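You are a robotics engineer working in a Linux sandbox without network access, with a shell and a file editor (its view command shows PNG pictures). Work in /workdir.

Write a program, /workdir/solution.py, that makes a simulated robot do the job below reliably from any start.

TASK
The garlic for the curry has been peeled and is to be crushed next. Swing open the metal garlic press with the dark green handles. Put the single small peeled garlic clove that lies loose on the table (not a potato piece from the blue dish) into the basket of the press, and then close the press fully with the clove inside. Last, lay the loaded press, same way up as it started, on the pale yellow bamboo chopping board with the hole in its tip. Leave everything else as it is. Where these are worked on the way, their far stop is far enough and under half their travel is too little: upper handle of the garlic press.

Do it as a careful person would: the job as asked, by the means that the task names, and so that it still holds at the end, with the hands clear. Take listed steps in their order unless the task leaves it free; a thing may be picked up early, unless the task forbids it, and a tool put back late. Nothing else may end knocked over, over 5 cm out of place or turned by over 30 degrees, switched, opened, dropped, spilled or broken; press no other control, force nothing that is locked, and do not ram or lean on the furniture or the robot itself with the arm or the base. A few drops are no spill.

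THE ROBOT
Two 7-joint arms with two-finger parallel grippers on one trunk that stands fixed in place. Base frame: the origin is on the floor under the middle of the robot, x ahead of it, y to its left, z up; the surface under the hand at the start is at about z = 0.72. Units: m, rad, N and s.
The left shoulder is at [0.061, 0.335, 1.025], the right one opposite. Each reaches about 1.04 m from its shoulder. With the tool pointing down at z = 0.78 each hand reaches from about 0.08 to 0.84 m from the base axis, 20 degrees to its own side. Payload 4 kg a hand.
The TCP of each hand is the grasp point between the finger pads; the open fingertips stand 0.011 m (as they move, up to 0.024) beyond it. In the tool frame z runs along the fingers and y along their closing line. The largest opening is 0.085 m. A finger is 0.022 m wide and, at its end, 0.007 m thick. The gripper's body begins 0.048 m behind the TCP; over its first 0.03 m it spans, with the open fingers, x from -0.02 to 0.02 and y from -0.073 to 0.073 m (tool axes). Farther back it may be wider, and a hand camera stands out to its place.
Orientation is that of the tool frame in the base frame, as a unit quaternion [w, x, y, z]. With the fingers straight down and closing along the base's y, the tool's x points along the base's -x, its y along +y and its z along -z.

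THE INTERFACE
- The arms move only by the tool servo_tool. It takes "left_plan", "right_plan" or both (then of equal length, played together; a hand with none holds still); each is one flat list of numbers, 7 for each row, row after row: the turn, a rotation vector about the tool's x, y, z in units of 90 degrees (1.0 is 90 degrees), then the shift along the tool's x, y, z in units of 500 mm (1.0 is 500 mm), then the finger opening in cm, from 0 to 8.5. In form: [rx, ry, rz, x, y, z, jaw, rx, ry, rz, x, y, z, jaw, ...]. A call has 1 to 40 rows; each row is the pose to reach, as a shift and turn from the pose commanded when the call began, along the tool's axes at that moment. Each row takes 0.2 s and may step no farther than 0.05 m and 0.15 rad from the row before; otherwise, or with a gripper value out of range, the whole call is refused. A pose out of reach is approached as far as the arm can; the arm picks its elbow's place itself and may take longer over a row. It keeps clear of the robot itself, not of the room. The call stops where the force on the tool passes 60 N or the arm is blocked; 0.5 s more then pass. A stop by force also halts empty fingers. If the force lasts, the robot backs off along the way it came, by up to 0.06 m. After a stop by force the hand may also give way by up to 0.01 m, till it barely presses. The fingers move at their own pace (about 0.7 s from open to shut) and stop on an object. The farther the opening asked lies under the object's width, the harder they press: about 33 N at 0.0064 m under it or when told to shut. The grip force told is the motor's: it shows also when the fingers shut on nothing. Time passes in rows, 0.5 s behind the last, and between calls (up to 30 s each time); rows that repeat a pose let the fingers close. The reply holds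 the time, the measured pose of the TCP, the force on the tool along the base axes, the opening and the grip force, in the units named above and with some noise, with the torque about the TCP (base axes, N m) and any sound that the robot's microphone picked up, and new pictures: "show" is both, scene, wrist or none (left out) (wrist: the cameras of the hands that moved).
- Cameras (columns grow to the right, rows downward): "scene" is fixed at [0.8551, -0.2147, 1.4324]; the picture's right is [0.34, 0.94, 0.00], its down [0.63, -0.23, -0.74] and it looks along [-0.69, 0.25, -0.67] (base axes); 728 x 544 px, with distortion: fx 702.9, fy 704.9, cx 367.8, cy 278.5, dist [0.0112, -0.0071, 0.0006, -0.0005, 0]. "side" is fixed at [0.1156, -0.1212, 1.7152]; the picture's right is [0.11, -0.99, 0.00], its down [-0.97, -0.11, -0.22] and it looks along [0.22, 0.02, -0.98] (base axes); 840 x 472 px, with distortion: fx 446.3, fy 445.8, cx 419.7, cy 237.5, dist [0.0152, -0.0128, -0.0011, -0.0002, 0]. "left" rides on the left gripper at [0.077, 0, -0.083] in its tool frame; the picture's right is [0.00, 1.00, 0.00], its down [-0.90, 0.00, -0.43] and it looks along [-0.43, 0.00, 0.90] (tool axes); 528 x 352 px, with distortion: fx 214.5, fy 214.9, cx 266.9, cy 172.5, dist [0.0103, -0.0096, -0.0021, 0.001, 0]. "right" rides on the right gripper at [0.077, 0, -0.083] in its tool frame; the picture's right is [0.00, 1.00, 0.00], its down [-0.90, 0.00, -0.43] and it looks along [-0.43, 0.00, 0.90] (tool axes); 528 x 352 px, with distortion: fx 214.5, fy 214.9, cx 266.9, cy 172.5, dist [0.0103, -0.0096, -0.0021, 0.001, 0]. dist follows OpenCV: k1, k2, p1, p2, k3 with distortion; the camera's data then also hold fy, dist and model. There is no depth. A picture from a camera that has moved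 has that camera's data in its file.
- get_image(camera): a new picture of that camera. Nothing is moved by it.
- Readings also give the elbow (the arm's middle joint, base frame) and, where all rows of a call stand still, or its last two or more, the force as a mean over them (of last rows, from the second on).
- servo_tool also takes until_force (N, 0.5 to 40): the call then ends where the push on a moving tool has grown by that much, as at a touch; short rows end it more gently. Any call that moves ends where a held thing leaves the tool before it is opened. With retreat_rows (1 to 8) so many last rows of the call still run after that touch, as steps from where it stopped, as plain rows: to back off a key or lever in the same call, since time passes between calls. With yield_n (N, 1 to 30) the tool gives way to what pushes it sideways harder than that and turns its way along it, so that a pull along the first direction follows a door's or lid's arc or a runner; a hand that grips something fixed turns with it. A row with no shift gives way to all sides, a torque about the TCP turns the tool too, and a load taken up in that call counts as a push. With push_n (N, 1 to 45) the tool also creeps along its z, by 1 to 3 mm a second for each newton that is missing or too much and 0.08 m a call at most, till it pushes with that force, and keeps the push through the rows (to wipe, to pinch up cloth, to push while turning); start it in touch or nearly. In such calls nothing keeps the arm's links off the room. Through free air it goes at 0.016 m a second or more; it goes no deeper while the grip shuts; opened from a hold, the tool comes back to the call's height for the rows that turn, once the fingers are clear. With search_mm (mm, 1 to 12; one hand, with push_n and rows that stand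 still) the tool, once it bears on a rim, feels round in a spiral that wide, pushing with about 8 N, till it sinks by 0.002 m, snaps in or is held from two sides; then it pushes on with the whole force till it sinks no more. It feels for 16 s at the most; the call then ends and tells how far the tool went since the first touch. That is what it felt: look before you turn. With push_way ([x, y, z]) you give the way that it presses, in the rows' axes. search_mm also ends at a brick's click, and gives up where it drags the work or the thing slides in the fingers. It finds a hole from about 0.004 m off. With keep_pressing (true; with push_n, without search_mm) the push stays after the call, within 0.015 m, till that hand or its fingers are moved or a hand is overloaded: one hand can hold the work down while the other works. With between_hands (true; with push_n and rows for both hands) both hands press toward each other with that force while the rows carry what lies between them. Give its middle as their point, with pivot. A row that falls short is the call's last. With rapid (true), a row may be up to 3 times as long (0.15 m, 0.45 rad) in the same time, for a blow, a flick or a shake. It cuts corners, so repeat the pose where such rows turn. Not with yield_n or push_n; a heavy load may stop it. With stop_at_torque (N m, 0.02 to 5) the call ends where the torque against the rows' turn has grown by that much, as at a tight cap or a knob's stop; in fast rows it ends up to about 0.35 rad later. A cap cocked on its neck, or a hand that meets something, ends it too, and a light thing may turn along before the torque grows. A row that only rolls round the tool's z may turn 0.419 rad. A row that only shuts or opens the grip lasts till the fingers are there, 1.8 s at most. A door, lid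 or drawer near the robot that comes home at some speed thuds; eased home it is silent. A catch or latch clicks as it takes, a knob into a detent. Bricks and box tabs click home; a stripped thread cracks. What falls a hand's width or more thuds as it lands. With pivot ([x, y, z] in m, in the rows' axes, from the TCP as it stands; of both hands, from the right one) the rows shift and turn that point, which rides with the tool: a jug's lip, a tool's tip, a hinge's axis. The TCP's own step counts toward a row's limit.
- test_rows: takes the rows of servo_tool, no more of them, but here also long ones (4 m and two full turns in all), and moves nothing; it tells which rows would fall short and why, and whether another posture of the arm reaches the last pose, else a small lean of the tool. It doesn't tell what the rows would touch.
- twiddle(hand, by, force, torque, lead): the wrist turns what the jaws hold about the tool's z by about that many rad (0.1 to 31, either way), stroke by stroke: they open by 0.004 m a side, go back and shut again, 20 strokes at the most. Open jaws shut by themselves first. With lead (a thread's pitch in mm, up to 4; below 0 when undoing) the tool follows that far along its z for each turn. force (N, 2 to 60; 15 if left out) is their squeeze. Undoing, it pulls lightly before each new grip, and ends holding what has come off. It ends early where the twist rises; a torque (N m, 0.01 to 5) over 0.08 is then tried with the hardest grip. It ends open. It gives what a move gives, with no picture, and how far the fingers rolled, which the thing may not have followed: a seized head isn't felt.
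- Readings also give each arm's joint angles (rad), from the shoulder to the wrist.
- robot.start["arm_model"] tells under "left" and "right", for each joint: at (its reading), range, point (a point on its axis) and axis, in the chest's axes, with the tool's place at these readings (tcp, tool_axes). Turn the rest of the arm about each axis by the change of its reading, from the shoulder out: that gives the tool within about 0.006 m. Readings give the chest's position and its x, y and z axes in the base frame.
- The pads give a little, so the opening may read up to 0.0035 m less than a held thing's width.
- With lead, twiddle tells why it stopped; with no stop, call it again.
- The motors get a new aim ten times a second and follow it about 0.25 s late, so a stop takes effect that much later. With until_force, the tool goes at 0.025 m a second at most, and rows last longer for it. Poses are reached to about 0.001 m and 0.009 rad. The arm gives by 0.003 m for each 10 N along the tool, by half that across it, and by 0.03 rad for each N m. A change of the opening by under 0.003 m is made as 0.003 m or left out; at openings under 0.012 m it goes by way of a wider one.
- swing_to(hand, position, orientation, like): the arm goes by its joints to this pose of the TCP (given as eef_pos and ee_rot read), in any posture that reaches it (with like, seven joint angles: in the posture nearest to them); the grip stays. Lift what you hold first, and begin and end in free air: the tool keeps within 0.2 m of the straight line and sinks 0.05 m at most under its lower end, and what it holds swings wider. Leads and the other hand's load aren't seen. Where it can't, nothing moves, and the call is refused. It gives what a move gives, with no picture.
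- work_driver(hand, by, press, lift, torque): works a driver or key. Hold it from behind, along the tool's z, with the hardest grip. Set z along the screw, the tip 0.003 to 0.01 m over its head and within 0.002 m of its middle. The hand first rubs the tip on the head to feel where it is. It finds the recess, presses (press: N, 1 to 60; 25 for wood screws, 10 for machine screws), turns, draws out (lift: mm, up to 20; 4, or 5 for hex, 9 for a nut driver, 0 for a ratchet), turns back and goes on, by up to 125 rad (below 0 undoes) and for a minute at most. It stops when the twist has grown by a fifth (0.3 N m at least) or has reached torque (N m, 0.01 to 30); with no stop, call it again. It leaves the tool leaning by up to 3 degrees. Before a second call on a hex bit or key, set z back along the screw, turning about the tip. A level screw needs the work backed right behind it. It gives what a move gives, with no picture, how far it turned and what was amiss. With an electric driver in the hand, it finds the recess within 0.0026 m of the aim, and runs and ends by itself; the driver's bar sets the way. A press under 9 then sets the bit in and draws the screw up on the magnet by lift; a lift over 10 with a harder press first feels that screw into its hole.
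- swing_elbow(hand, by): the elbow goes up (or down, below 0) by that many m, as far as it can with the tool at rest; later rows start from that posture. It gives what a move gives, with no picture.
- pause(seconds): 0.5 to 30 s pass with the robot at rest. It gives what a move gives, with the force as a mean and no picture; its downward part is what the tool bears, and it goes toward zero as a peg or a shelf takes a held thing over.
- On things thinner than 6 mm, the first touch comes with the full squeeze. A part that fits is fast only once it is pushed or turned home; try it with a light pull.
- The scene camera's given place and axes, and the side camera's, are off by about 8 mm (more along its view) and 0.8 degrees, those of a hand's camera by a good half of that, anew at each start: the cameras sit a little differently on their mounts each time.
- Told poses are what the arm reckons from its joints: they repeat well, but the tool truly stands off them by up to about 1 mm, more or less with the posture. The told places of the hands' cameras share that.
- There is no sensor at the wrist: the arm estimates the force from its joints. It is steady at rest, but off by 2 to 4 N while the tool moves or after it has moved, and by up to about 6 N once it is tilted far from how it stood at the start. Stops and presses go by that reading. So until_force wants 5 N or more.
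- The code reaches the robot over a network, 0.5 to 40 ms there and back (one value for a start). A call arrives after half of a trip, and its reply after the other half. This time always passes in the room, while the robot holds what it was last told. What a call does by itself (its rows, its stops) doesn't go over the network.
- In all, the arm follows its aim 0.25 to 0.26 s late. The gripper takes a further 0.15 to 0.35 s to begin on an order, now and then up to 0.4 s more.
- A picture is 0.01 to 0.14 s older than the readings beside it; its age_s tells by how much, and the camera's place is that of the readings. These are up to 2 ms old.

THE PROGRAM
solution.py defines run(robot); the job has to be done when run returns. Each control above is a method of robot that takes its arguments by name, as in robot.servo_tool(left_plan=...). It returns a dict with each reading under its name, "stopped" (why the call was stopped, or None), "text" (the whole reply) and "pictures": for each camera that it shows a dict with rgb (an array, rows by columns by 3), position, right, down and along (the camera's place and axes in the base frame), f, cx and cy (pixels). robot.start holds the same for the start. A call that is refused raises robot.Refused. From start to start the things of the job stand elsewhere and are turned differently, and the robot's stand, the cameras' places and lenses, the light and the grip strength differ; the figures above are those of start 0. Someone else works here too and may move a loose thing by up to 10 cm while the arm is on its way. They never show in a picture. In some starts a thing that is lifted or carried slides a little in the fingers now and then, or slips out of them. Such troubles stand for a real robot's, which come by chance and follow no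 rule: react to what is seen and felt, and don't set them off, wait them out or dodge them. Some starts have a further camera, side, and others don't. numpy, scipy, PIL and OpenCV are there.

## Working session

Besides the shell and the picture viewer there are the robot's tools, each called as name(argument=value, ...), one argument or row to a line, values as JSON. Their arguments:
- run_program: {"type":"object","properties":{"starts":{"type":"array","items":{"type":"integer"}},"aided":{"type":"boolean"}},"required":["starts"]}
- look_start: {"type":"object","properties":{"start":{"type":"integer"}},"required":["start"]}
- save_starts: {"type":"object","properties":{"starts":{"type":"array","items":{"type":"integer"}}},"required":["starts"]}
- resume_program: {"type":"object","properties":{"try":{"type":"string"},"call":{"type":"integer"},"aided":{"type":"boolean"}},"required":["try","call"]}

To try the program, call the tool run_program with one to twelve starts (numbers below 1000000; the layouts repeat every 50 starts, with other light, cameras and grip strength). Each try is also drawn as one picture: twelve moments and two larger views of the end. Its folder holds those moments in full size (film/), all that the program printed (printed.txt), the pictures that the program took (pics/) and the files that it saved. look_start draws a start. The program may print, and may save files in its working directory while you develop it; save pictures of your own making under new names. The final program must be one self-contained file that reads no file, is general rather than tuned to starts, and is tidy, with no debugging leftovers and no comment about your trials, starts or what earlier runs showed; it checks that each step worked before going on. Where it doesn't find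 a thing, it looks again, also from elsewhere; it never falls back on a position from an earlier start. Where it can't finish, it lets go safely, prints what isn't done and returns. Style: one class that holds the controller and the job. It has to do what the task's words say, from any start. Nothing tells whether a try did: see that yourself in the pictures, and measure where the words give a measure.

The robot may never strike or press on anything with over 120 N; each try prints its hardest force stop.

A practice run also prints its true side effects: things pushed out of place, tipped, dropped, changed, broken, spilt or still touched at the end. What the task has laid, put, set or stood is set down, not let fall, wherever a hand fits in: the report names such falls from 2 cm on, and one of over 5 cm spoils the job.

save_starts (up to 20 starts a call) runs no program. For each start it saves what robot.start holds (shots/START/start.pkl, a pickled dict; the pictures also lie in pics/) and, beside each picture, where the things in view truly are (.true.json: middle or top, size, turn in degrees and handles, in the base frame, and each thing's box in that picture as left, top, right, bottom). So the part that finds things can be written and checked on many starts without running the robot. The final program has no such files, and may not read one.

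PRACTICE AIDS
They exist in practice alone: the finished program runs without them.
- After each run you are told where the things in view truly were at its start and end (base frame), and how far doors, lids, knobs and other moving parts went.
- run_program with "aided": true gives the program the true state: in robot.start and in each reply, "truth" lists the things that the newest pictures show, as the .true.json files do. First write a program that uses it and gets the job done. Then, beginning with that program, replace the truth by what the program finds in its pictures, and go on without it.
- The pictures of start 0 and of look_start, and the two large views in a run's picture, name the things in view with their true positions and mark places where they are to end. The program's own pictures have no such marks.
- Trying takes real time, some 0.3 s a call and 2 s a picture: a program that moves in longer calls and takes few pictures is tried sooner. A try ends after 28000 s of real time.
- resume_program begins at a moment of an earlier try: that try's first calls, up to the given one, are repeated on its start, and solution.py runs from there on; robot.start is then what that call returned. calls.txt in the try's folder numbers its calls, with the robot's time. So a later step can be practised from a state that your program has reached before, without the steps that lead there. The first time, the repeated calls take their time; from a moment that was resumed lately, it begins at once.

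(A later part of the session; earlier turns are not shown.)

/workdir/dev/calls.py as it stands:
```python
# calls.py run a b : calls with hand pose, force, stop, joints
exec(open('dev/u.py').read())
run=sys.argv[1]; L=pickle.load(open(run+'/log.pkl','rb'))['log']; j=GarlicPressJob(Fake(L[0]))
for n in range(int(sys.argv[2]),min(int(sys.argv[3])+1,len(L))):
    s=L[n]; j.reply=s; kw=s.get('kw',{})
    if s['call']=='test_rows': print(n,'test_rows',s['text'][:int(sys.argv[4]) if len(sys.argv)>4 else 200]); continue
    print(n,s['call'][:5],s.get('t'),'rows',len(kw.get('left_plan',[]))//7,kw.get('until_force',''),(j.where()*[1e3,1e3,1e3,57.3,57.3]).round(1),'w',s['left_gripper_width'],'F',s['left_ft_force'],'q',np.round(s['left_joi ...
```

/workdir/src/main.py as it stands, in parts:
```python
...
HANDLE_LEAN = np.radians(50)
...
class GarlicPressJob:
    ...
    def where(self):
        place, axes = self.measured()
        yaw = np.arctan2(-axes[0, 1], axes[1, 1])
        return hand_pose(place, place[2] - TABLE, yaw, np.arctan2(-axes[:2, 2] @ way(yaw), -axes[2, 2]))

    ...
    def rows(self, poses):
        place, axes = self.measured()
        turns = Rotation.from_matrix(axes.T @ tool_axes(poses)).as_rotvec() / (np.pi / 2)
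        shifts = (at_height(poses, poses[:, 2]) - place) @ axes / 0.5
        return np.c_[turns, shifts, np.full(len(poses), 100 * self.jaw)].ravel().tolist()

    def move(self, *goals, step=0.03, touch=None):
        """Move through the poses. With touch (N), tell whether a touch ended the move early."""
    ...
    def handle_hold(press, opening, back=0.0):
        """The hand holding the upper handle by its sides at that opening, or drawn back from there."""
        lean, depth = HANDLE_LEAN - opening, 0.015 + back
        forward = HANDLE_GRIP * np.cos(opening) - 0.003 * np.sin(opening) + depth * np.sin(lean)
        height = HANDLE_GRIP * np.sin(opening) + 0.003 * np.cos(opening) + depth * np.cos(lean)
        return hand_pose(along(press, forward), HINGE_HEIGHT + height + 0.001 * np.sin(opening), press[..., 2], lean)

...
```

run_program(
  starts=[0,2],
  aided=true,
)

```text
start 0: the program ran to its end; ended at 374 s after 231 calls; force stops 0; side effects: none; picture: runs/028_start0/film.png
truly, at the start (base frame, m): upper handle of the garlic press middle [0.349, -0.057, 0.752], turned to -0.0 degrees (shut 0.0, open 125.0); peeled garlic clove middle [0.233, -0.169, 0.725], turned -69.0 degrees; basket of the garlic press top [0.414, -0.077, 0.726], turned 163.0 degrees; garlic press middle [0.359, -0.06, 0.738], turned 163.0 degrees; bamboo chopping board top [0.478, 0.189, 0.73], turned 90.0 degrees; rice cooker COOK key middle [0.584, -0.489, 0.86], slid to -0.0 (shut 0.0, open 0.002); rice cooker lid middle [0.425, -0.56, 0.901], turned to -0.0 degrees (shut 0.0, open 92.0); rice cooker OFF key middle [0.584, -0.514, 0.86], slid to -0.0 (shut 0.0, open 0.002); onion skin middle [0.53, 0.013, 0.751], turned 86.0 degrees; piece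 of carrot middle [0.399, -0.304, 0.737], turned -25.0 degrees; piece of carrot middle [0.403, -0.341, 0.738], turned 112.0 degrees; carrot peeling middle [0.54, 0.052, 0.746], turned 94.0 degrees; piece of potato middle [0.533, -0.295, 0.735], turned -87.0 degrees; carrot peeling middle [0.547, 0.061, 0.743], turned 91.0 degrees; blue dish middle [0.545, -0.325, 0.743], turned 90.0 degrees; piece of potato middle [0.516, -0.337, 0.734], turned -41.0 degrees
truly, at the end (base frame, m): upper handle of the garlic press middle [0.382, 0.215, 0.828], turned to 125.0 degrees (shut 0.0, open 125.0); peeled garlic clove middle [0.29, 0.121, 0.725], turned 70.0 degrees; basket of the garlic press top [0.353, 0.135, 0.726], turned -110.0 degrees; garlic press middle [0.334, 0.08, 0.738], turned -110.0 degrees; bamboo chopping board top [0.478, 0.189, 0.73], turned 90.0 degrees; rice cooker lid middle [0.425, -0.56, 0.901], turned to -0.0 degrees (shut 0.0, open 92.0); peeled onion middle [0.31, 0.206, 0.749], turned 130.0 degrees; onion skin middle [0.53, 0.013, 0.751], turned 86.0 degrees; carrot peeling middle [0.54, 0.052, 0.746], turned 94.0 degrees; bamboo chopping board middle [0.468, 0.199, 0.725], turned 116.0 degrees; carrot peeling middle [0.547, 0.061, 0.743], turned 91.0 degrees; onion skin middle [0.546, 0.032, 0.744], turned 90.0 degrees; outer onion layer middle [0.577, 0.043, 0.751], turned 90.0 degrees; onion end middle [0.529, -0.04, 0.726], turned 110.0 degrees; block of curry roux middle [0.329, -0.171, 0.733], turned 90.0 degrees; block of curry roux middle [0.362, -0.171, 0.733], turned 90.0 degrees
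truly, parts that move: upper handle of the garlic press turns from 0 (shut) to 125 (open) degrees: -0 at the start, -0 to 125 on the way, 125 at the end; rice cooker COOK key slides from 0 (shut) to 2 (open) mm: -0 at the start, -0 to -0 on the way, -0 at the end; rice cooker lid turns from 0 (shut) to 92 (open) degrees: -0 at the start, -0 to -0 on the way, -0 at the end; rice cooker OFF key slides from 0 (shut) to 2 (open) mm: -0 at the start, -0 to -0 on the way, -0 at the end; rice cooker WARM key slides from 0 (shut) to 2 (open) mm: -0 at the start, -0 to -0 on the way, -0 at the end; rice cooker MENU key slides from 0 (shut) to 2 (open) mm: -0 at the start, -0 to -0 on the way, -0 at the end
While opening the press: the press is not where it was.
While putting the clove into the basket: the arm stopped (stopped in row 5 (left hand): the held thing left the tool; the commanded pose is now the measured one).
While putting the clove into the basket: the clove is not where it was.
While putting the clove into the basket: the load has slipped.
While putting the clove into the basket: the load has slipped.
While putting the clove into the basket: the load has slipped.
While putting the clove into the basket: the load has slipped.
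While putting the clove into the basket: the load has slipped.
Not done: checking the press and what follows it.
calls 232 t 373.7 cpu 9

start 2: the program ran to its end; ended at 929 s after 499 calls; force stops 0; side effects: none; picture: runs/028_start2/film.png
truly, at the start (base frame, m): upper handle of the garlic press middle [0.304, -0.06, 0.752], turned to -0.0 degrees (shut 0.0, open 125.0); peeled garlic clove middle [0.327, -0.182, 0.725], turned 66.0 degrees; basket of the garlic press top [0.312, 0.008, 0.726], turned -96.0 degrees; garlic press middle [0.306, -0.05, 0.738], turned -96.0 degrees; bamboo chopping board top [0.528, 0.139, 0.73], turned 90.0 degrees; small black dish middle [0.52, -0.235, 0.73], turned 90.0 degrees; block of curry roux middle [0.412, -0.221, 0.733], turned 90.0 degrees; block of curry roux middle [0.412, -0.259, 0.733], turned 90.0 degrees; block of curry roux middle [0.379, -0.221, 0.733], turned 90.0 degrees; roux tray middle [0.395, -0.24, 0.73], turned 90.0 degrees; block of curry roux middle [0.379, -0.259, 0.733], turned 90.0 degrees; piece of carrot middle [0.449, -0.354, 0.737], turned -25.0 degrees; dial middle [0.69, -0.235, 0.768], turned to 0.0 degrees (shut 0.0, open 355.0); piece of carrot middle [0.413, -0.345, 0.738], turned 109.0 degrees; bamboo chopping board middle [0.519, 0.149, 0.725], turned 116.0 degrees; piece of potato middle [0.583, -0.345, 0.735], turned -87.0 degrees
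truly, at the end (base frame, m): upper handle of the garlic press middle [0.382, 0.0, 0.774], turned to 13.6 degrees (shut 0.0, open 125.0); peeled garlic clove middle [0.394, 0.056, 0.731], turned 26.0 degrees; basket of the garlic press top [0.395, 0.064, 0.726], turned -102.0 degrees; garlic press middle [0.383, 0.007, 0.738], turned -102.0 degrees; bamboo chopping board top [0.528, 0.139, 0.73], turned 90.0 degrees; peeled onion middle [0.36, 0.156, 0.749], turned 130.0 degrees; rice cooker lid middle [0.475, -0.61, 0.901], turned to -0.0 degrees (shut 0.0, open 92.0); onion skin middle [0.58, -0.037, 0.751], turned 86.0 degrees; bamboo chopping board middle [0.519, 0.149, 0.725], turned 116.0 degrees; carrot peeling middle [0.59, 0.002, 0.746], turned 94.0 degrees; carrot peeling middle [0.597, 0.011, 0.743], turned 91.0 degrees; onion skin middle [0.596, -0.018, 0.744], turned 90.0 degrees; outer onion layer middle [0.627, -0.007, 0.751], turned 90.0 degrees; folded paper box middle [0.614, -0.05, 0.74], turned 79.0 degrees; onion end middle [0.579, -0.09, 0.726], turned 110.0 degrees; onion skin middle [0.645, -0.003, 0.737], turned 90.0 degrees
truly, parts that move: upper handle of the garlic press turns from 0 (shut) to 125 (open) degrees: -0 at the start, -0 to 125 on the way, 13.6 at the end; dial turns from 0 (shut) to 355 (open) degrees: 0 at the start, 0 to 0 on the way, 0 at the end; rice cooker lid turns from 0 (shut) to 92 (open) degrees: -0 at the start, -0 to -0 on the way, -0 at the end; rice cooker COOK key slides from 0 (shut) to 2 (open) mm: -0 at the start, -0 to -0 on the way, -0 at the end; rice cooker OFF key slides from 0 (shut) to 2 (open) mm: -0 at the start, -0 to -0 on the way, -0 at the end
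While putting the clove into the basket: the arm stopped (stopped in row 3 (left hand): the held thing left the tool; the commanded pose is now the measured one).
Not done: checking the press and what follows it.
calls 500 t 929.2 cpu 12
```

```bash
cd /workdir; python3 dev/rep.py runs/028_start0 | head -90 | cut -c1-150; python3 dev/rep.py runs/028_start2 | head -95| cut -c1-150
```

```text
mount [ 3.9 -2.6 -6.  -7.7 14.  10.3]
0 0.0 == survey
  13 see_board [475. 193. 117.] [ 3.2 -8.   1.1]
  13 see_press [441. -88. 162.   0.] [-1.3  2.9 -1.6  0. ]
  13 see_clove [ 233. -165.  113.] [-3.9  1.2  2.4]
13 21.6 == take_stock
  16 see_press [440. -86. 162.   0.] [ 0.2  1.4 -0.7  0. ]
16 30.4 == open_press
  16 work_place [370. 110. 255.   0.]
  19 follow_press [441. -86. 163.   0.] [ 0.2  0.8 -0.6  0. ]
  21 follow_press [440. -85. 163.   0.] [ 0.6  0.5 -0.3  0. ]
  24 follow_press [441. -85. 163.   0.] [ 0.4  0.  -0.2  0. ]
  25 grasp None w 0.0227 F [-1.3, 0.4, 0.6] h [343. -55.  28. -17.  -0.] 
  27 press_sag -1.0 [[0.359, -0.058, 0.778], 0] h [343. -55.  68. -10.   0.]
  29 press_sag 1.2 [[0.358, -0.049, 0.774], 1] h [343. -55.  67.  25.  -0.]
  31 press_sag 3.0 [[0.353, -0.042, 0.772], 2] h [343. -54.  68.  54.   0.]
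  33 press_sag 2.9 [[0.348, -0.027, 0.772], 2] h [343. -42.  68.  75.   0.]
  35 press_sag 2.8 [[0.349, 0.026, 0.772], 2] h [344.  11.  67.  75.   0.]
  35 carry None w 0.0227 F [-0.3, -0.2, -1.5] h [344.  11.  67.  75.   0.] 
  37 set_down None w 0.0345 F [-0.6, 0.3, 1.5] h [344.  10.  33.  75.  -0.] 
38 56.3 == take_stock
  42 see_press [371. 109. 255.   0.] [ 0.2  0.9 -1.   0. ]
42 64.4 == open_press
  42 work_place None
  45 follow_press [353. 162. 255.   0.] [-3.3 -0.5 -0.   0. ]
45 72.6 == let_go
48 77.2 == take_stock
  51 see_press [353. 159. 255.   0.] [ 0.2 -0.4 -0.1  0. ]
51 84.2 == open_press
  51 work_place None
  54 follow_press [354. 161. 255.   0.] [-2.4 -0.1  0.2  0. ]
  57 follow_press [353. 162. 255.   0.] [-2.9 -0.6  0.2  0. ]
  58 grasp None w 0.0227 F [2.0, -1.1, 0.7] h [314.  15.  42. 255.  50.] 
  59 swing_handle False w 0.0227 F [0.3, -0.2, -3.2] h [378. 252. 150. 255. -73.] 
61 107.6 == take_stock
  65 see_press [355. 166. 255. 125.] [-1.1 -0.5 -0.3  0. ]
  68 follow_press [354. 164. 255. 125.] [ 1.1 -0.9  0.1  0. ]
  68 basket_is_filled False w 0.034 F [-2.1, 0.7, -1.2] h [343. 123. 110.  75.   0.] 
68 122.0 == load_clove
  68 work_place None
  72 see_clove None None
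  76 see_clove [ 233. -168.  113.] [-1.4  0.3  2.3]
  79 see_clove None None
  83 see_clove [ 232. -168.  114.] [-1.1 -0.3  3. ]
  87 grasp None w 0.014 F [-0.9, -1.2, 0.7] h [ 232. -168.   28.  114.   -0.] 
93 155.9 == let_go
96 160.0 == take_stock
  99 see_press [355. 166. 255. 125.] [-1.3 -0.2 -0.3  0. ]
  102 follow_press [354. 164. 255. 125.] [ 0.9 -1.1  0.   0. ]
  102 basket_is_filled False w 0.0345 F [-0.5, 0.5, -0.3] h [343. 123. 110.  75.   0.] 
102 172.9 == load_clove
  102 work_place None
  106 see_clove None None
  110 see_clove None None
  113 see_clove None None
  116 see_clove None None
  119 see_clove [289. 120.  74.] [-1.5  0.1  3.7]
119 209.3 == let_go
120 210.6 == take_stock
  123 see_press [355. 166. 255. 125.] [-1.2 -0.7 -0.4  0. ]
  126 follow_press [354. 164. 255. 125.] [ 0.8 -1.2  0.1  0. ]
  126 basket_is_filled False w 0.0425 F [-2.2, 1.8, 1.1] h [342. 124. 110.  75.   0.] 
126 224.0 == load_clove
  126 work_place [390.  90. 250. 125.]
  130 follow_press [354. 164. 255. 125.] [ 1.3 -1.2  0.   0. ]
  132 follow_press [354. 166. 255. 125.] [-0.6 -1.4  0.2  0. ]
  135 follow_press [354. 165. 255. 125.] [-0.1 -0.9 -0.   0. ]
  136 grasp None w 0.0227 F [-2.4, 0.5, -0.2] h [328.  68.  27.  75.  -0.] 
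  138 press_sag 24.6 [[0.333, 0.081, 0.778], 0] h [328.  67.  67.  70.  -0.]
138 236.4 == let_go
142 243.8 == take_stock
  145 see_press [364. 163. 250. 125.] [-1.   0.2 -0.2  0. ]
  148 follow_press [362. 161. 250. 125.] [ 1.1 -0.4  0.2  0. ]
  148 basket_is_filled False w 0.0345 F [-1.8, 0.0, -0.3] h [348. 120. 110.  70.   0.] 
148 256.5 == load_clove
  148 work_place [390.  90. 250. 125.]
  152 follow_press [362. 161. 250. 125.] [ 1.4 -0.3  0.   0. ]
  154 follow_press [363. 162. 250. 125.] [-0.3 -0.2  0.   0. ]
  157 follow_press [363. 162. 250. 125.] [ 0.  -0.3  0.1  0. ]
  158 grasp None w 0.0227 F [-0.9, 0.3, -0.5] h [328.  67.  27.  70.   0.] 
  160 press_sag 24.4 [[0.334, 0.08, 0.777], 0] h [329.  66.  67.  70.   0.]
160 268.8 == let_go
164 276.0 == take_stock
  167 see_press [ 364.  162. -110.  125.] [-1.4  0.3 -0.3  0. ]
  170 follow_press [ 363.  161. -110.  125.] [ 0.5 -0.1 -0.   0. ]
  170 basket_is_filled False w 0.0345 F [-0.2, 2.2, 0.0] h [349. 120. 110.  70.   0.] 
170 288.5 == load_clove
  170 work_place [390.  90. 250. 125.]
  174 follow_press [ 363.  160. -110.  125.] [ 0.8 -0.1 -0.1  0. ]
  176 follow_press [ 363.  162. -110.  125.] [-0.7 -0.4 -0.1  0. ]
mount [ -0.   -4.2   5.  -12.6   4.3   1.6]
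0 0.0 == survey
  13 see_board [526. 139. 117.] [-1.6 -7.6  0.6]
  13 see_press [315.  40. 264.   0.] [-3.8 -0.5  0.2  0. ]
  13 see_clove [ 326. -182.   70.] [-0.2  0.5  4.2]
13 22.9 == take_stock
  16 see_press [317.  37. 263.   0.] [-0.8  1.9 -1.   0. ]
16 28.3 == open_press
  16 work_place [400. 110. 255.   0.]
  19 follow_press [314.  37. 264.   0.] [-0.7 -1.1  0.2  0. ]
  21 follow_press [315.  37. 264.   0.] [-0.7  0.3 -0.2  0. ]
  24 follow_press [315.  36. 264.   0.] [-0.4  0.1 -0.2  0. ]
  25 grasp None w 0.0228 F [-0.4, 2.4, 1.2] h [304. -65.  27.  84.  -0.] 
  27 press_sag -0.8 [[0.307, -0.049, 0.778], 1] h [304. -64.  67.  79.   0.]
  29 press_sag -0.5 [[0.337, -0.017, 0.778], 0] h [333. -32.  68.  75.  -0.]
  31 press_sag -0.8 [[0.378, 0.026, 0.778], 0] h [374.  11.  67.  75.   0.]
  31 carry None w 0.0228 F [-1.5, -0.1, -1.6] h [374.  11.  67.  75.   0.] 
  33 set_down None w 0.0344 F [-0.6, 1.3, 0.5] h [374.  11.  28.  75.  -0.] 
34 51.5 == take_stock
  38 see_press [402. 110. 255.   0.] [-1.1  1.6 -0.5  0. ]
38 59.1 == open_press
  38 work_place None
  41 follow_press [400. 112. 255.   0.] [-2.7 -0.5  0.3  0. ]
  44 follow_press [401. 112. 255.   0.] [-3.4  0.3  0.   0. ]
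  45 grasp None w 0.0232 F [-1.5, -1.6, 0.2] h [362. -35.  43. 256.  50.] 
  46 swing_handle False w 0.0228 F [2.8, 1.1, -0.1] h [424. 203. 151. 255. -73.] 
48 82.4 == take_stock
  52 see_press [404. 116. 255. 125.] [-1.8  0.9 -0.4  0. ]
  55 follow_press [403. 113. 256. 125.] [ 0.7 -0.1 -0.1  0. ]
  55 basket_is_filled False w 0.0344 F [-0.7, 1.0, 0.1] h [392.  72. 109.  75.  -0.] 
55 97.3 == load_clove
  55 work_place None
  59 see_clove [ 326. -184.   68.] [-2.1  0.   1.6]
  61 see_clove [ 326. -184.   65.] [-2.8  0.2 -0.7]
  64 grasp None w 0.0148 F [-0.2, 1.1, 2.0] h [ 326. -184.   27.   65.   -0.] 
  70 carry None w 0.0148 F [-1.1, -0.2, -0.9] h [396.  86.  92.  76.   0.] 
  71 follow_press [402. 114. 256. 125.] [ 0.1 -1.   0.3  0. ]
72 119.7 == let_go
75 123.9 == take_stock
  78 see_press [404. 116. 255. 125.] [-1.8  0.7 -0.4  0. ]
  81 follow_press [403. 114. 256. 125.] [ 0.3  0.1 -0.1  0. ]
  81 basket_is_filled True w 0.0344 F [0.5, 0.7, 0.6] h [393.  73. 110.  75.  -0.] 
81 137.5 == close_press
  81 work_place None
  85 follow_press [403. 114. 255. 125.] [-0.1 -0.3 -0.4  0. ]
  88 follow_press [403. 116. 255. 125.] [-1.9 -0.2 -0.4  0. ]
  89 grasp None w 0.0228 F [3.4, 2.2, 0.4] h [427. 208. 148. 255. -75.] 
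  90 swing_handle False w 0.0228 F [-0.6, 0.9, -0.8] h [377.  12. 138. 255.  10.] 
  91 swing_handle False w 0.0228 F [-0.4, 2.9, 14.0] h [366. -27.  71. 255.  43.] 
94 171.3 == take_stock
  98 see_press [406. 119. 255.  14.] [-3.   1.3 -0.7 -0.2]
98 182.3 == close_press
  98 work_place None
  101 follow_press [405. 119. 255.  14.] [-3.3  0.4 -0.2 -0.2]
  104 follow_press [405. 119. 255.  14.] [-3.5 -0.1 -0.1 -0.2]
  105 grasp None w 0.0228 F [-2.8, -1.5, 0.3] h [368. -20.  79. 255.  36.] 
  106 swing_handle False w 0.0228 F [-2.6, -1.6, 0.4] h [368. -20.  79. 255.  36.] 
  107 swing_handle False w 0.0228 F [-1.0, 2.2, 14.1] h [368. -24.  72. 256.  42.] 
110 201.4 == take_stock
  114 see_press [406. 117. 255.  14.] [-2.9  2.  -0.7 -0.3]
114 212.3 == close_press
  114 work_place None
  117 follow_press [404. 118. 256.  14.] [-3.6  0.2 -0.2 -0.3]
  120 follow_press [404. 119. 256.  14.] [-3.7  0.1 -0.1 -0.3]
  121 grasp None w 0.0228 F [-0.4, -0.6, -0.1] h [368. -21.  79. 256.  36.] 
  122 swing_handle False w 0.0228 F [-1.0, -1.2, -0.1] h [369. -21.  79. 256.  36.] 
  123 swing_handle False w 0.0228 F [-1.2, 4.5, 14.0] h [368. -24.  71. 256.  42.] 
126 231.5 == take_stock
  130 see_press [405. 117. 256.  14.] [-1.9  1.2 -0.3 -0.1]
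130 242.4 == close_press
  130 work_place None
  133 follow_press [404. 118. 256.  14.] [-3.1 -0.1  0.1 -0.1]
  136 follow_press [404. 118. 256.  14.] [-3.4  0.1  0.1 -0.1]
  137 grasp None w 0.0228 F [-1.4, -1.0, -0.6] h [369. -21.  80. 256.  36.] 
  138 swing_handle False w 0.0228 F [-1.5, -0.9, -0.7] h [369. -21.  80. 256.  36.] 
  139 swing_handle False w 0.0228 F [-0.8, 4.9, 14.2] h [368. -25.  72. 256.  42.] 
142 261.7 == take_stock
  146 see_press [404. 115. 255.  14.] [-1.7  1.  -0.4 -0. ]
146 272.5 == close_press
  146 work_place None
  149 follow_press [404. 118. 256.  14.] [-4.2  0.3 -0.  -0. ]
  152 follow_press [404. 118. 256.  14.] [-4.2 -0.1  0.1 -0. ]
  153 grasp None w 0.0228 F [-1.3, -0.6, 0.2] h [369. -21.  80. 256.  36.] 
  154 swing_handle False w 0.0228 F [-1.1, -0.6, -1.0] h [369. -21.  80. 256.  35.] 
  155 swing_handle True w 0.0228 F [-1.1, 1.8, 3.2] h [369. -26.  74. 256.  42.] stopped in row 7 (left hand): the force on the too
158 292.0 == take_stock
  162 see_press [404. 113. 255.  14.] [-1.   0.3 -0.3  0.1]
162 302.9 == close_press
  162 work_place None
  165 follow_press [404. 116. 256.  14.] [-3.5 -0.9  0.1  0.1]
  168 follow_press [404. 116. 256.  14.] [-4.  -0.9  0.1  0.1]
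  169 grasp None w 0.0228 F [-1.2, -1.5, -0.5] h [369. -24.  80. 256.  36.] 
  170 swing_handle False w 0.0228 F [-1.6, -1.1, -1.0] h [369. -23.  80. 256.  36.] 
  171 swing_handle False w 0.0228 F [-1.5, 3.6, 15.5] h [369. -26.  72. 256.  43.] 
174 321.9 == take_stock
```

```bash
cd /workdir; python3 dev/calls.py runs/028_start0 86 94; python3 dev/calls.py runs/028_start2 63 73; python3 dev/calls.py runs/028_start2 480 499 | cut -c1-140; cat > /tmp/b.py <<'EOF'

def run(robot):
    j=GarlicPressJob(robot); j.jaw=0.012; j.press=np.array([.403,.1155,np.radians(255),0])
    def show(tag):
        r=robot.get_image(camera="left"); t={}
        for x in r['truth']: t.setdefault(x['name'],{}).update(x)
        q=j.reply; print(tag,q['t'],q['left_ft_force'],q['left_gripper_width'],'hand',round(np.degrees(HANDLE_LEAN-j.where()[4]),1),round(j.where()[2],4),'handle',t.get('upper handle of the garlic press',{}).get('now'),t.get('garlic press',{}).get('tilt'),t.get('garlic press',{}).get('centre'),t.get('peeled garlic clove',{}).get('centre'),q['stopped'],[l for l in q['text'].split('\n') if 'sound' in l or 'hear' in l])
    show('start')
    for a in (6,4,2,0,0,0):
        j.move(j.handle_hold(j.press,np.radians(a))) if False else None
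        j.reply=robot.servo_tool(left_plan=j.rows(np.array([j.handle_hold(j.press,np.radians(a))]*3))); show(a)
EOF
cat src/main.py /tmp/b.py > solution.py; sed -n 88,93p runs/028_start2/calls.txt
```

```text
86 servo 144.6 rows 4 10.0 [ 232.3 -168.4   28.   114.4   -0.1] w 0.034 F [-1.0, -1.1, 0.8] q   
87 servo 145.9 rows 1  [ 232.3 -168.4   28.   114.4   -0.1] w 0.014 F [-0.9, -1.2, 0.7] q   
88 servo 147.8 rows 6  [ 232.8 -168.3   92.3  114.4   -0.1] w 0.014 F [0.3, -0.8, -0.1] q   
89 servo 149.5 rows 6  [ 232.  -168.2   91.8   88.1    0.2] w 0.014 F [-0.6, 0.4, -1.1] q   
90 servo 151.2 rows 6  [ 248.4 -125.2   93.1   74.7   -0.1] w 0.014 F [-0.2, -0.8, 1.1] q   
91 servo 152.9 rows 6  [275.9 -51.6  92.1  75.1  -0.1] w 0.014 F [-1.4, 1.0, -0.4] q   
92 servo 154.6 rows 6  [302.5  20.   92.2  75.1  -0.1] w 0.014 F [0.8, 1.4, 0.3] q   
93 servo 155.9 rows 5  [325.6  79.4  91.8  74.6   0.1] w 0.0065 F [0.5, -0.2, -0.5] q  stopped in row 5 (left hand): the held thing left the tool; the commanded pose is now the  
94 servo 157.2 rows 1  [325.8  79.3  91.8  74.6   0. ] w 0.0345 F [0.6, -0.2, -0.5] q   
63 servo 107.0 rows 4 10.0 [ 325.6 -184.5   26.6   65.3   -0.1] w 0.0344 F [0.1, 0.4, 2.2] q   
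64 servo 108.8 rows 1  [ 325.6 -184.5   26.7   65.3   -0.1] w 0.0148 F [-0.2, 1.1, 2.0] q   
65 servo 110.8 rows 6  [ 325.9 -184.5   92.6   65.3   -0.1] w 0.0148 F [0.5, 0.6, -1.0] q   
66 servo 112.5 rows 6  [ 333.3 -154.1   92.1   75.3    0.2] w 0.0148 F [0.1, -0.9, -0.8] q   
67 servo 114.0 rows 5  [348.8 -94.4  92.3  75.8  -0.1] w 0.0148 F [0.6, 0.1, -0.5] q   
68 servo 115.6 rows 5  [364.3 -34.5  92.9  75.8  -0.1] w 0.0148 F [-0.5, -1.2, -1.2] q   
69 servo 117.1 rows 5  [380.4  26.2  91.8  75.3  -0.1] w 0.0148 F [1.1, 0.1, -1.0] q   
70 servo 118.6 rows 5  [395.5  86.4  92.3  75.7   0.2] w 0.0148 F [-1.1, -0.2, -0.9] q   
71 get_i None rows 0  [395.5  86.4  92.3  75.7   0.2] w 0.0148 F [-1.1, -0.2, -0.9] q   ('P', array([ 403.,  114., -104.,  125.]))
72 servo 119.7 rows 3  [395.   87.2  61.3  75.8  -0.1] w 0.0052 F [-0.2, 0.1, 1.9] q  stopped in row 3 (left hand): the held thing left the tool; the commanded pose is now the  
73 servo 120.8 rows 1  [394.9  87.3  61.2  75.8  -0.1] w 0.0344 F [-0.1, 0.2, 1.7] q   
480 swing 898.2 rows 0  [422.6  49.3 250.1 168.2  -0.2] w 0.0344 F [1.3, -0.9, 0.0] q   
481 servo 899.1 rows 2  [421.8  48.7 250.4 168.2   0.1] w 0.0344 F [1.4, -0.5, -1.2] q   
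482 get_i None rows 0  [421.8  48.7 250.4 168.2   0.1] w 0.0344 F [1.4, -0.5, -1.2] q   ('P', array([ 402.,   95., -102.,   14.]))
483 swing 905.0 rows 0  [366.6 -68.5 250.2 257.4   0.2] w 0.0344 F [2.0, 1.5, -0.4] q   
484 servo 906.7 rows 6  [366.2 -68.5 109.4 258.1  36.5] w 0.0344 F [1.0, -0.6, -0.4] q   
485 get_i None rows 0  [366.2 -68.5 109.4 258.1  36.5] w 0.0344 F [1.0, -0.6, -0.4] q   ('P', array([ 402.,   95., -102.,   14.]))
486 servo 907.7 rows 2  [367.6 -66.4 110.6 258.1  36.3] w 0.0344 F [0.1, -0.9, -0.3] q   
487 servo 910.1 rows 7 10.0 [372.3 -42.2  77.2 257.6  36.4] w 0.0344 F [-0.9, -0.8, 1.0] q   
488 get_i None rows 0  [372.3 -42.2  77.2 257.6  36.4] w 0.0344 F [-0.9, -0.8, 1.0] q   ('P', array([ 402.,   95., -102.,   14.]))
489 servo 911.3 rows 1  [372.3 -42.3  77.4 257.6  36.4] w 0.0228 F [-1.1, -0.5, 1.2] q   
490 servo 912.2 rows 2  [371.7 -45.6  77.8 258.1  36.8] w 0.0228 F [0.3, 0.4, 0.0] q   
491 servo 914.0 rows 6 23.0 [371.6 -47.7  71.3 258.2  42.5] w 0.0228 F [-2.0, 3.6, 15.1] q   
492 servo 916.0 rows 1  [371.8 -47.8  72.4 258.3  42.3] w 0.0344 F [0.1, -0.4, -0.9] q   
493 servo 917.3 rows 4  [365.  -78.1  97.3 258.3  42.3] w 0.0344 F [0.4, 0.4, -1.3] q   
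494 pause 919.3 rows 0  [364.9 -78.1  97.1 258.3  42.3] w 0.0344 F [0.4, 0.6, -1.5] q   
495 servo 921.2 rows 7  [365.  -78.2 249.9 258.3  -0.2] w 0.0344 F [0.8, 0.8, -0.3] q   
496 swing 927.0 rows 0  [422.2  46.  249.9 168.1  -0.1] w 0.0344 F [0.5, -1.4, -0.2] q   
497 servo 927.9 rows 2  [420.7  46.3 249.8 168.1  -0.1] w 0.0344 F [2.0, -0.3, 0.3] q   
498 get_i None rows 0  [420.7  46.3 249.8 168.1  -0.1] w 0.0344 F [2.0, -0.3, 0.3] q   ('P', array([ 401.,   91., -102.,   14.]))
499 servo 929.2 rows 1  [420.8  46.3 249.8 168.1  -0.1] w 0.0424 F [1.9, -0.4, 0.4] q   
88 154.3 s get_image
89 155.5 s servo_tool
90 161.2 s servo_tool
91 167.6 s servo_tool
92 170.0 s servo_tool
93 171.3 s servo_tool
```

resume_program(
  try="028_start2",
  call=91,
  aided=true,
)

```text
start 2: the program ran to its end; ended at 175 s after 13 calls; force stops 0; side effects: garlic press lever is still touched; picture: runs/029_start2/film.png
truly, at the start (base frame, m): upper handle of the garlic press middle [0.304, -0.06, 0.752], turned to -0.0 degrees (shut 0.0, open 125.0); peeled garlic clove middle [0.327, -0.182, 0.725], turned 66.0 degrees; basket of the garlic press top [0.312, 0.008, 0.726], turned -96.0 degrees; garlic press middle [0.306, -0.05, 0.738], turned -96.0 degrees; bamboo chopping board top [0.528, 0.139, 0.73], turned 90.0 degrees; small black dish middle [0.52, -0.235, 0.73], turned 90.0 degrees; block of curry roux middle [0.412, -0.221, 0.733], turned 90.0 degrees; block of curry roux middle [0.412, -0.259, 0.733], turned 90.0 degrees; block of curry roux middle [0.379, -0.221, 0.733], turned 90.0 degrees; roux tray middle [0.395, -0.24, 0.73], turned 90.0 degrees; block of curry roux middle [0.379, -0.259, 0.733], turned 90.0 degrees; piece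 of carrot middle [0.449, -0.354, 0.737], turned -25.0 degrees; dial middle [0.69, -0.235, 0.768], turned to 0.0 degrees (shut 0.0, open 355.0); piece of carrot middle [0.413, -0.345, 0.738], turned 109.0 degrees; bamboo chopping board middle [0.519, 0.149, 0.725], turned 116.0 degrees; piece of potato middle [0.583, -0.345, 0.735], turned -87.0 degrees
truly, at the end (base frame, m): upper handle of the garlic press middle [0.379, 0.024, 0.768], turned to 9.5 degrees (shut 0.0, open 125.0); peeled garlic clove middle [0.396, 0.082, 0.729], turned 59.0 degrees; basket of the garlic press top [0.396, 0.088, 0.726], turned -105.0 degrees; garlic press middle [0.381, 0.032, 0.738], turned -105.0 degrees; bamboo chopping board top [0.528, 0.139, 0.73], turned 90.0 degrees; peeled onion middle [0.36, 0.156, 0.749], turned 130.0 degrees; block of curry roux middle [0.379, -0.221, 0.733], turned 90.0 degrees; block of curry roux middle [0.412, -0.221, 0.733], turned 90.0 degrees; onion skin middle [0.58, -0.037, 0.751], turned 86.0 degrees; roux tray middle [0.395, -0.24, 0.73], turned 90.0 degrees; carrot crumb middle [0.523, 0.111, 0.731], turned 90.0 degrees; carrot peeling middle [0.59, 0.002, 0.746], turned 94.0 degrees; onion end middle [0.579, -0.09, 0.726], turned 110.0 degrees; block of curry roux middle [0.379, -0.259, 0.733], turned 90.0 degrees; onion skin middle [0.596, -0.018, 0.744], turned 90.0 degrees; block of curry roux middle [0.412, -0.259, 0.733], turned 90.0 degrees
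truly, parts that move: upper handle of the garlic press turns from 0 (shut) to 125 (open) degrees: -0 at the start, -0 to 125 on the way, 9.5 at the end; dial turns from 0 (shut) to 355 (open) degrees: 0 at the start, 0 to 0 on the way, 0 at the end; rice cooker lid turns from 0 (shut) to 92 (open) degrees: -0 at the start, -0 to -0 on the way, -0 at the end; rice cooker COOK key slides from 0 (shut) to 2 (open) mm: -0 at the start, -0 to -0 on the way, -0 at the end; rice cooker OFF key slides from 0 (shut) to 2 (open) mm: -0 at the start, -0 to -0 on the way, -0 at the end
start 167.6 [-0.4, 2.9, 14.0] 0.0228 hand 7.2 0.0706 handle 11.8 0 [0.382, 0.033, 0.738] [0.396, 0.084, 0.73] None []
6 168.8 [-1.8, 3.5, 20.9] 0.0228 hand 5.9 0.0629 handle 10.9 0 [0.382, 0.032, 0.738] [0.396, 0.083, 0.729] None []
4 169.9 [0.1, -0.4, 15.3] 0.0224 hand 4.5 0.0506 handle 11.2 0 [0.381, 0.032, 0.738] [0.396, 0.082, 0.73] None []
2 171.1 [-0.9, -1.5, 17.8] 0.0224 hand 2.5 0.0485 handle 10.8 0 [0.381, 0.032, 0.738] [0.397, 0.082, 0.729] None []
0 172.3 [-1.4, -1.4, 21.9] 0.0224 hand -0.2 0.0452 handle 10.0 0 [0.381, 0.032, 0.738] [0.396, 0.082, 0.729] None []
0 173.4 [-1.8, -0.8, 21.9] 0.0224 hand 0.1 0.0437 handle 9.7 0 [0.381, 0.032, 0.738] [0.396, 0.082, 0.729] None []
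0 174.6 [-0.9, -3.3, 22.9] 0.0224 hand 0.1 0.0428 handle 9.5 0 [0.381, 0.032, 0.738] [0.396, 0.082, 0.729] None []
```

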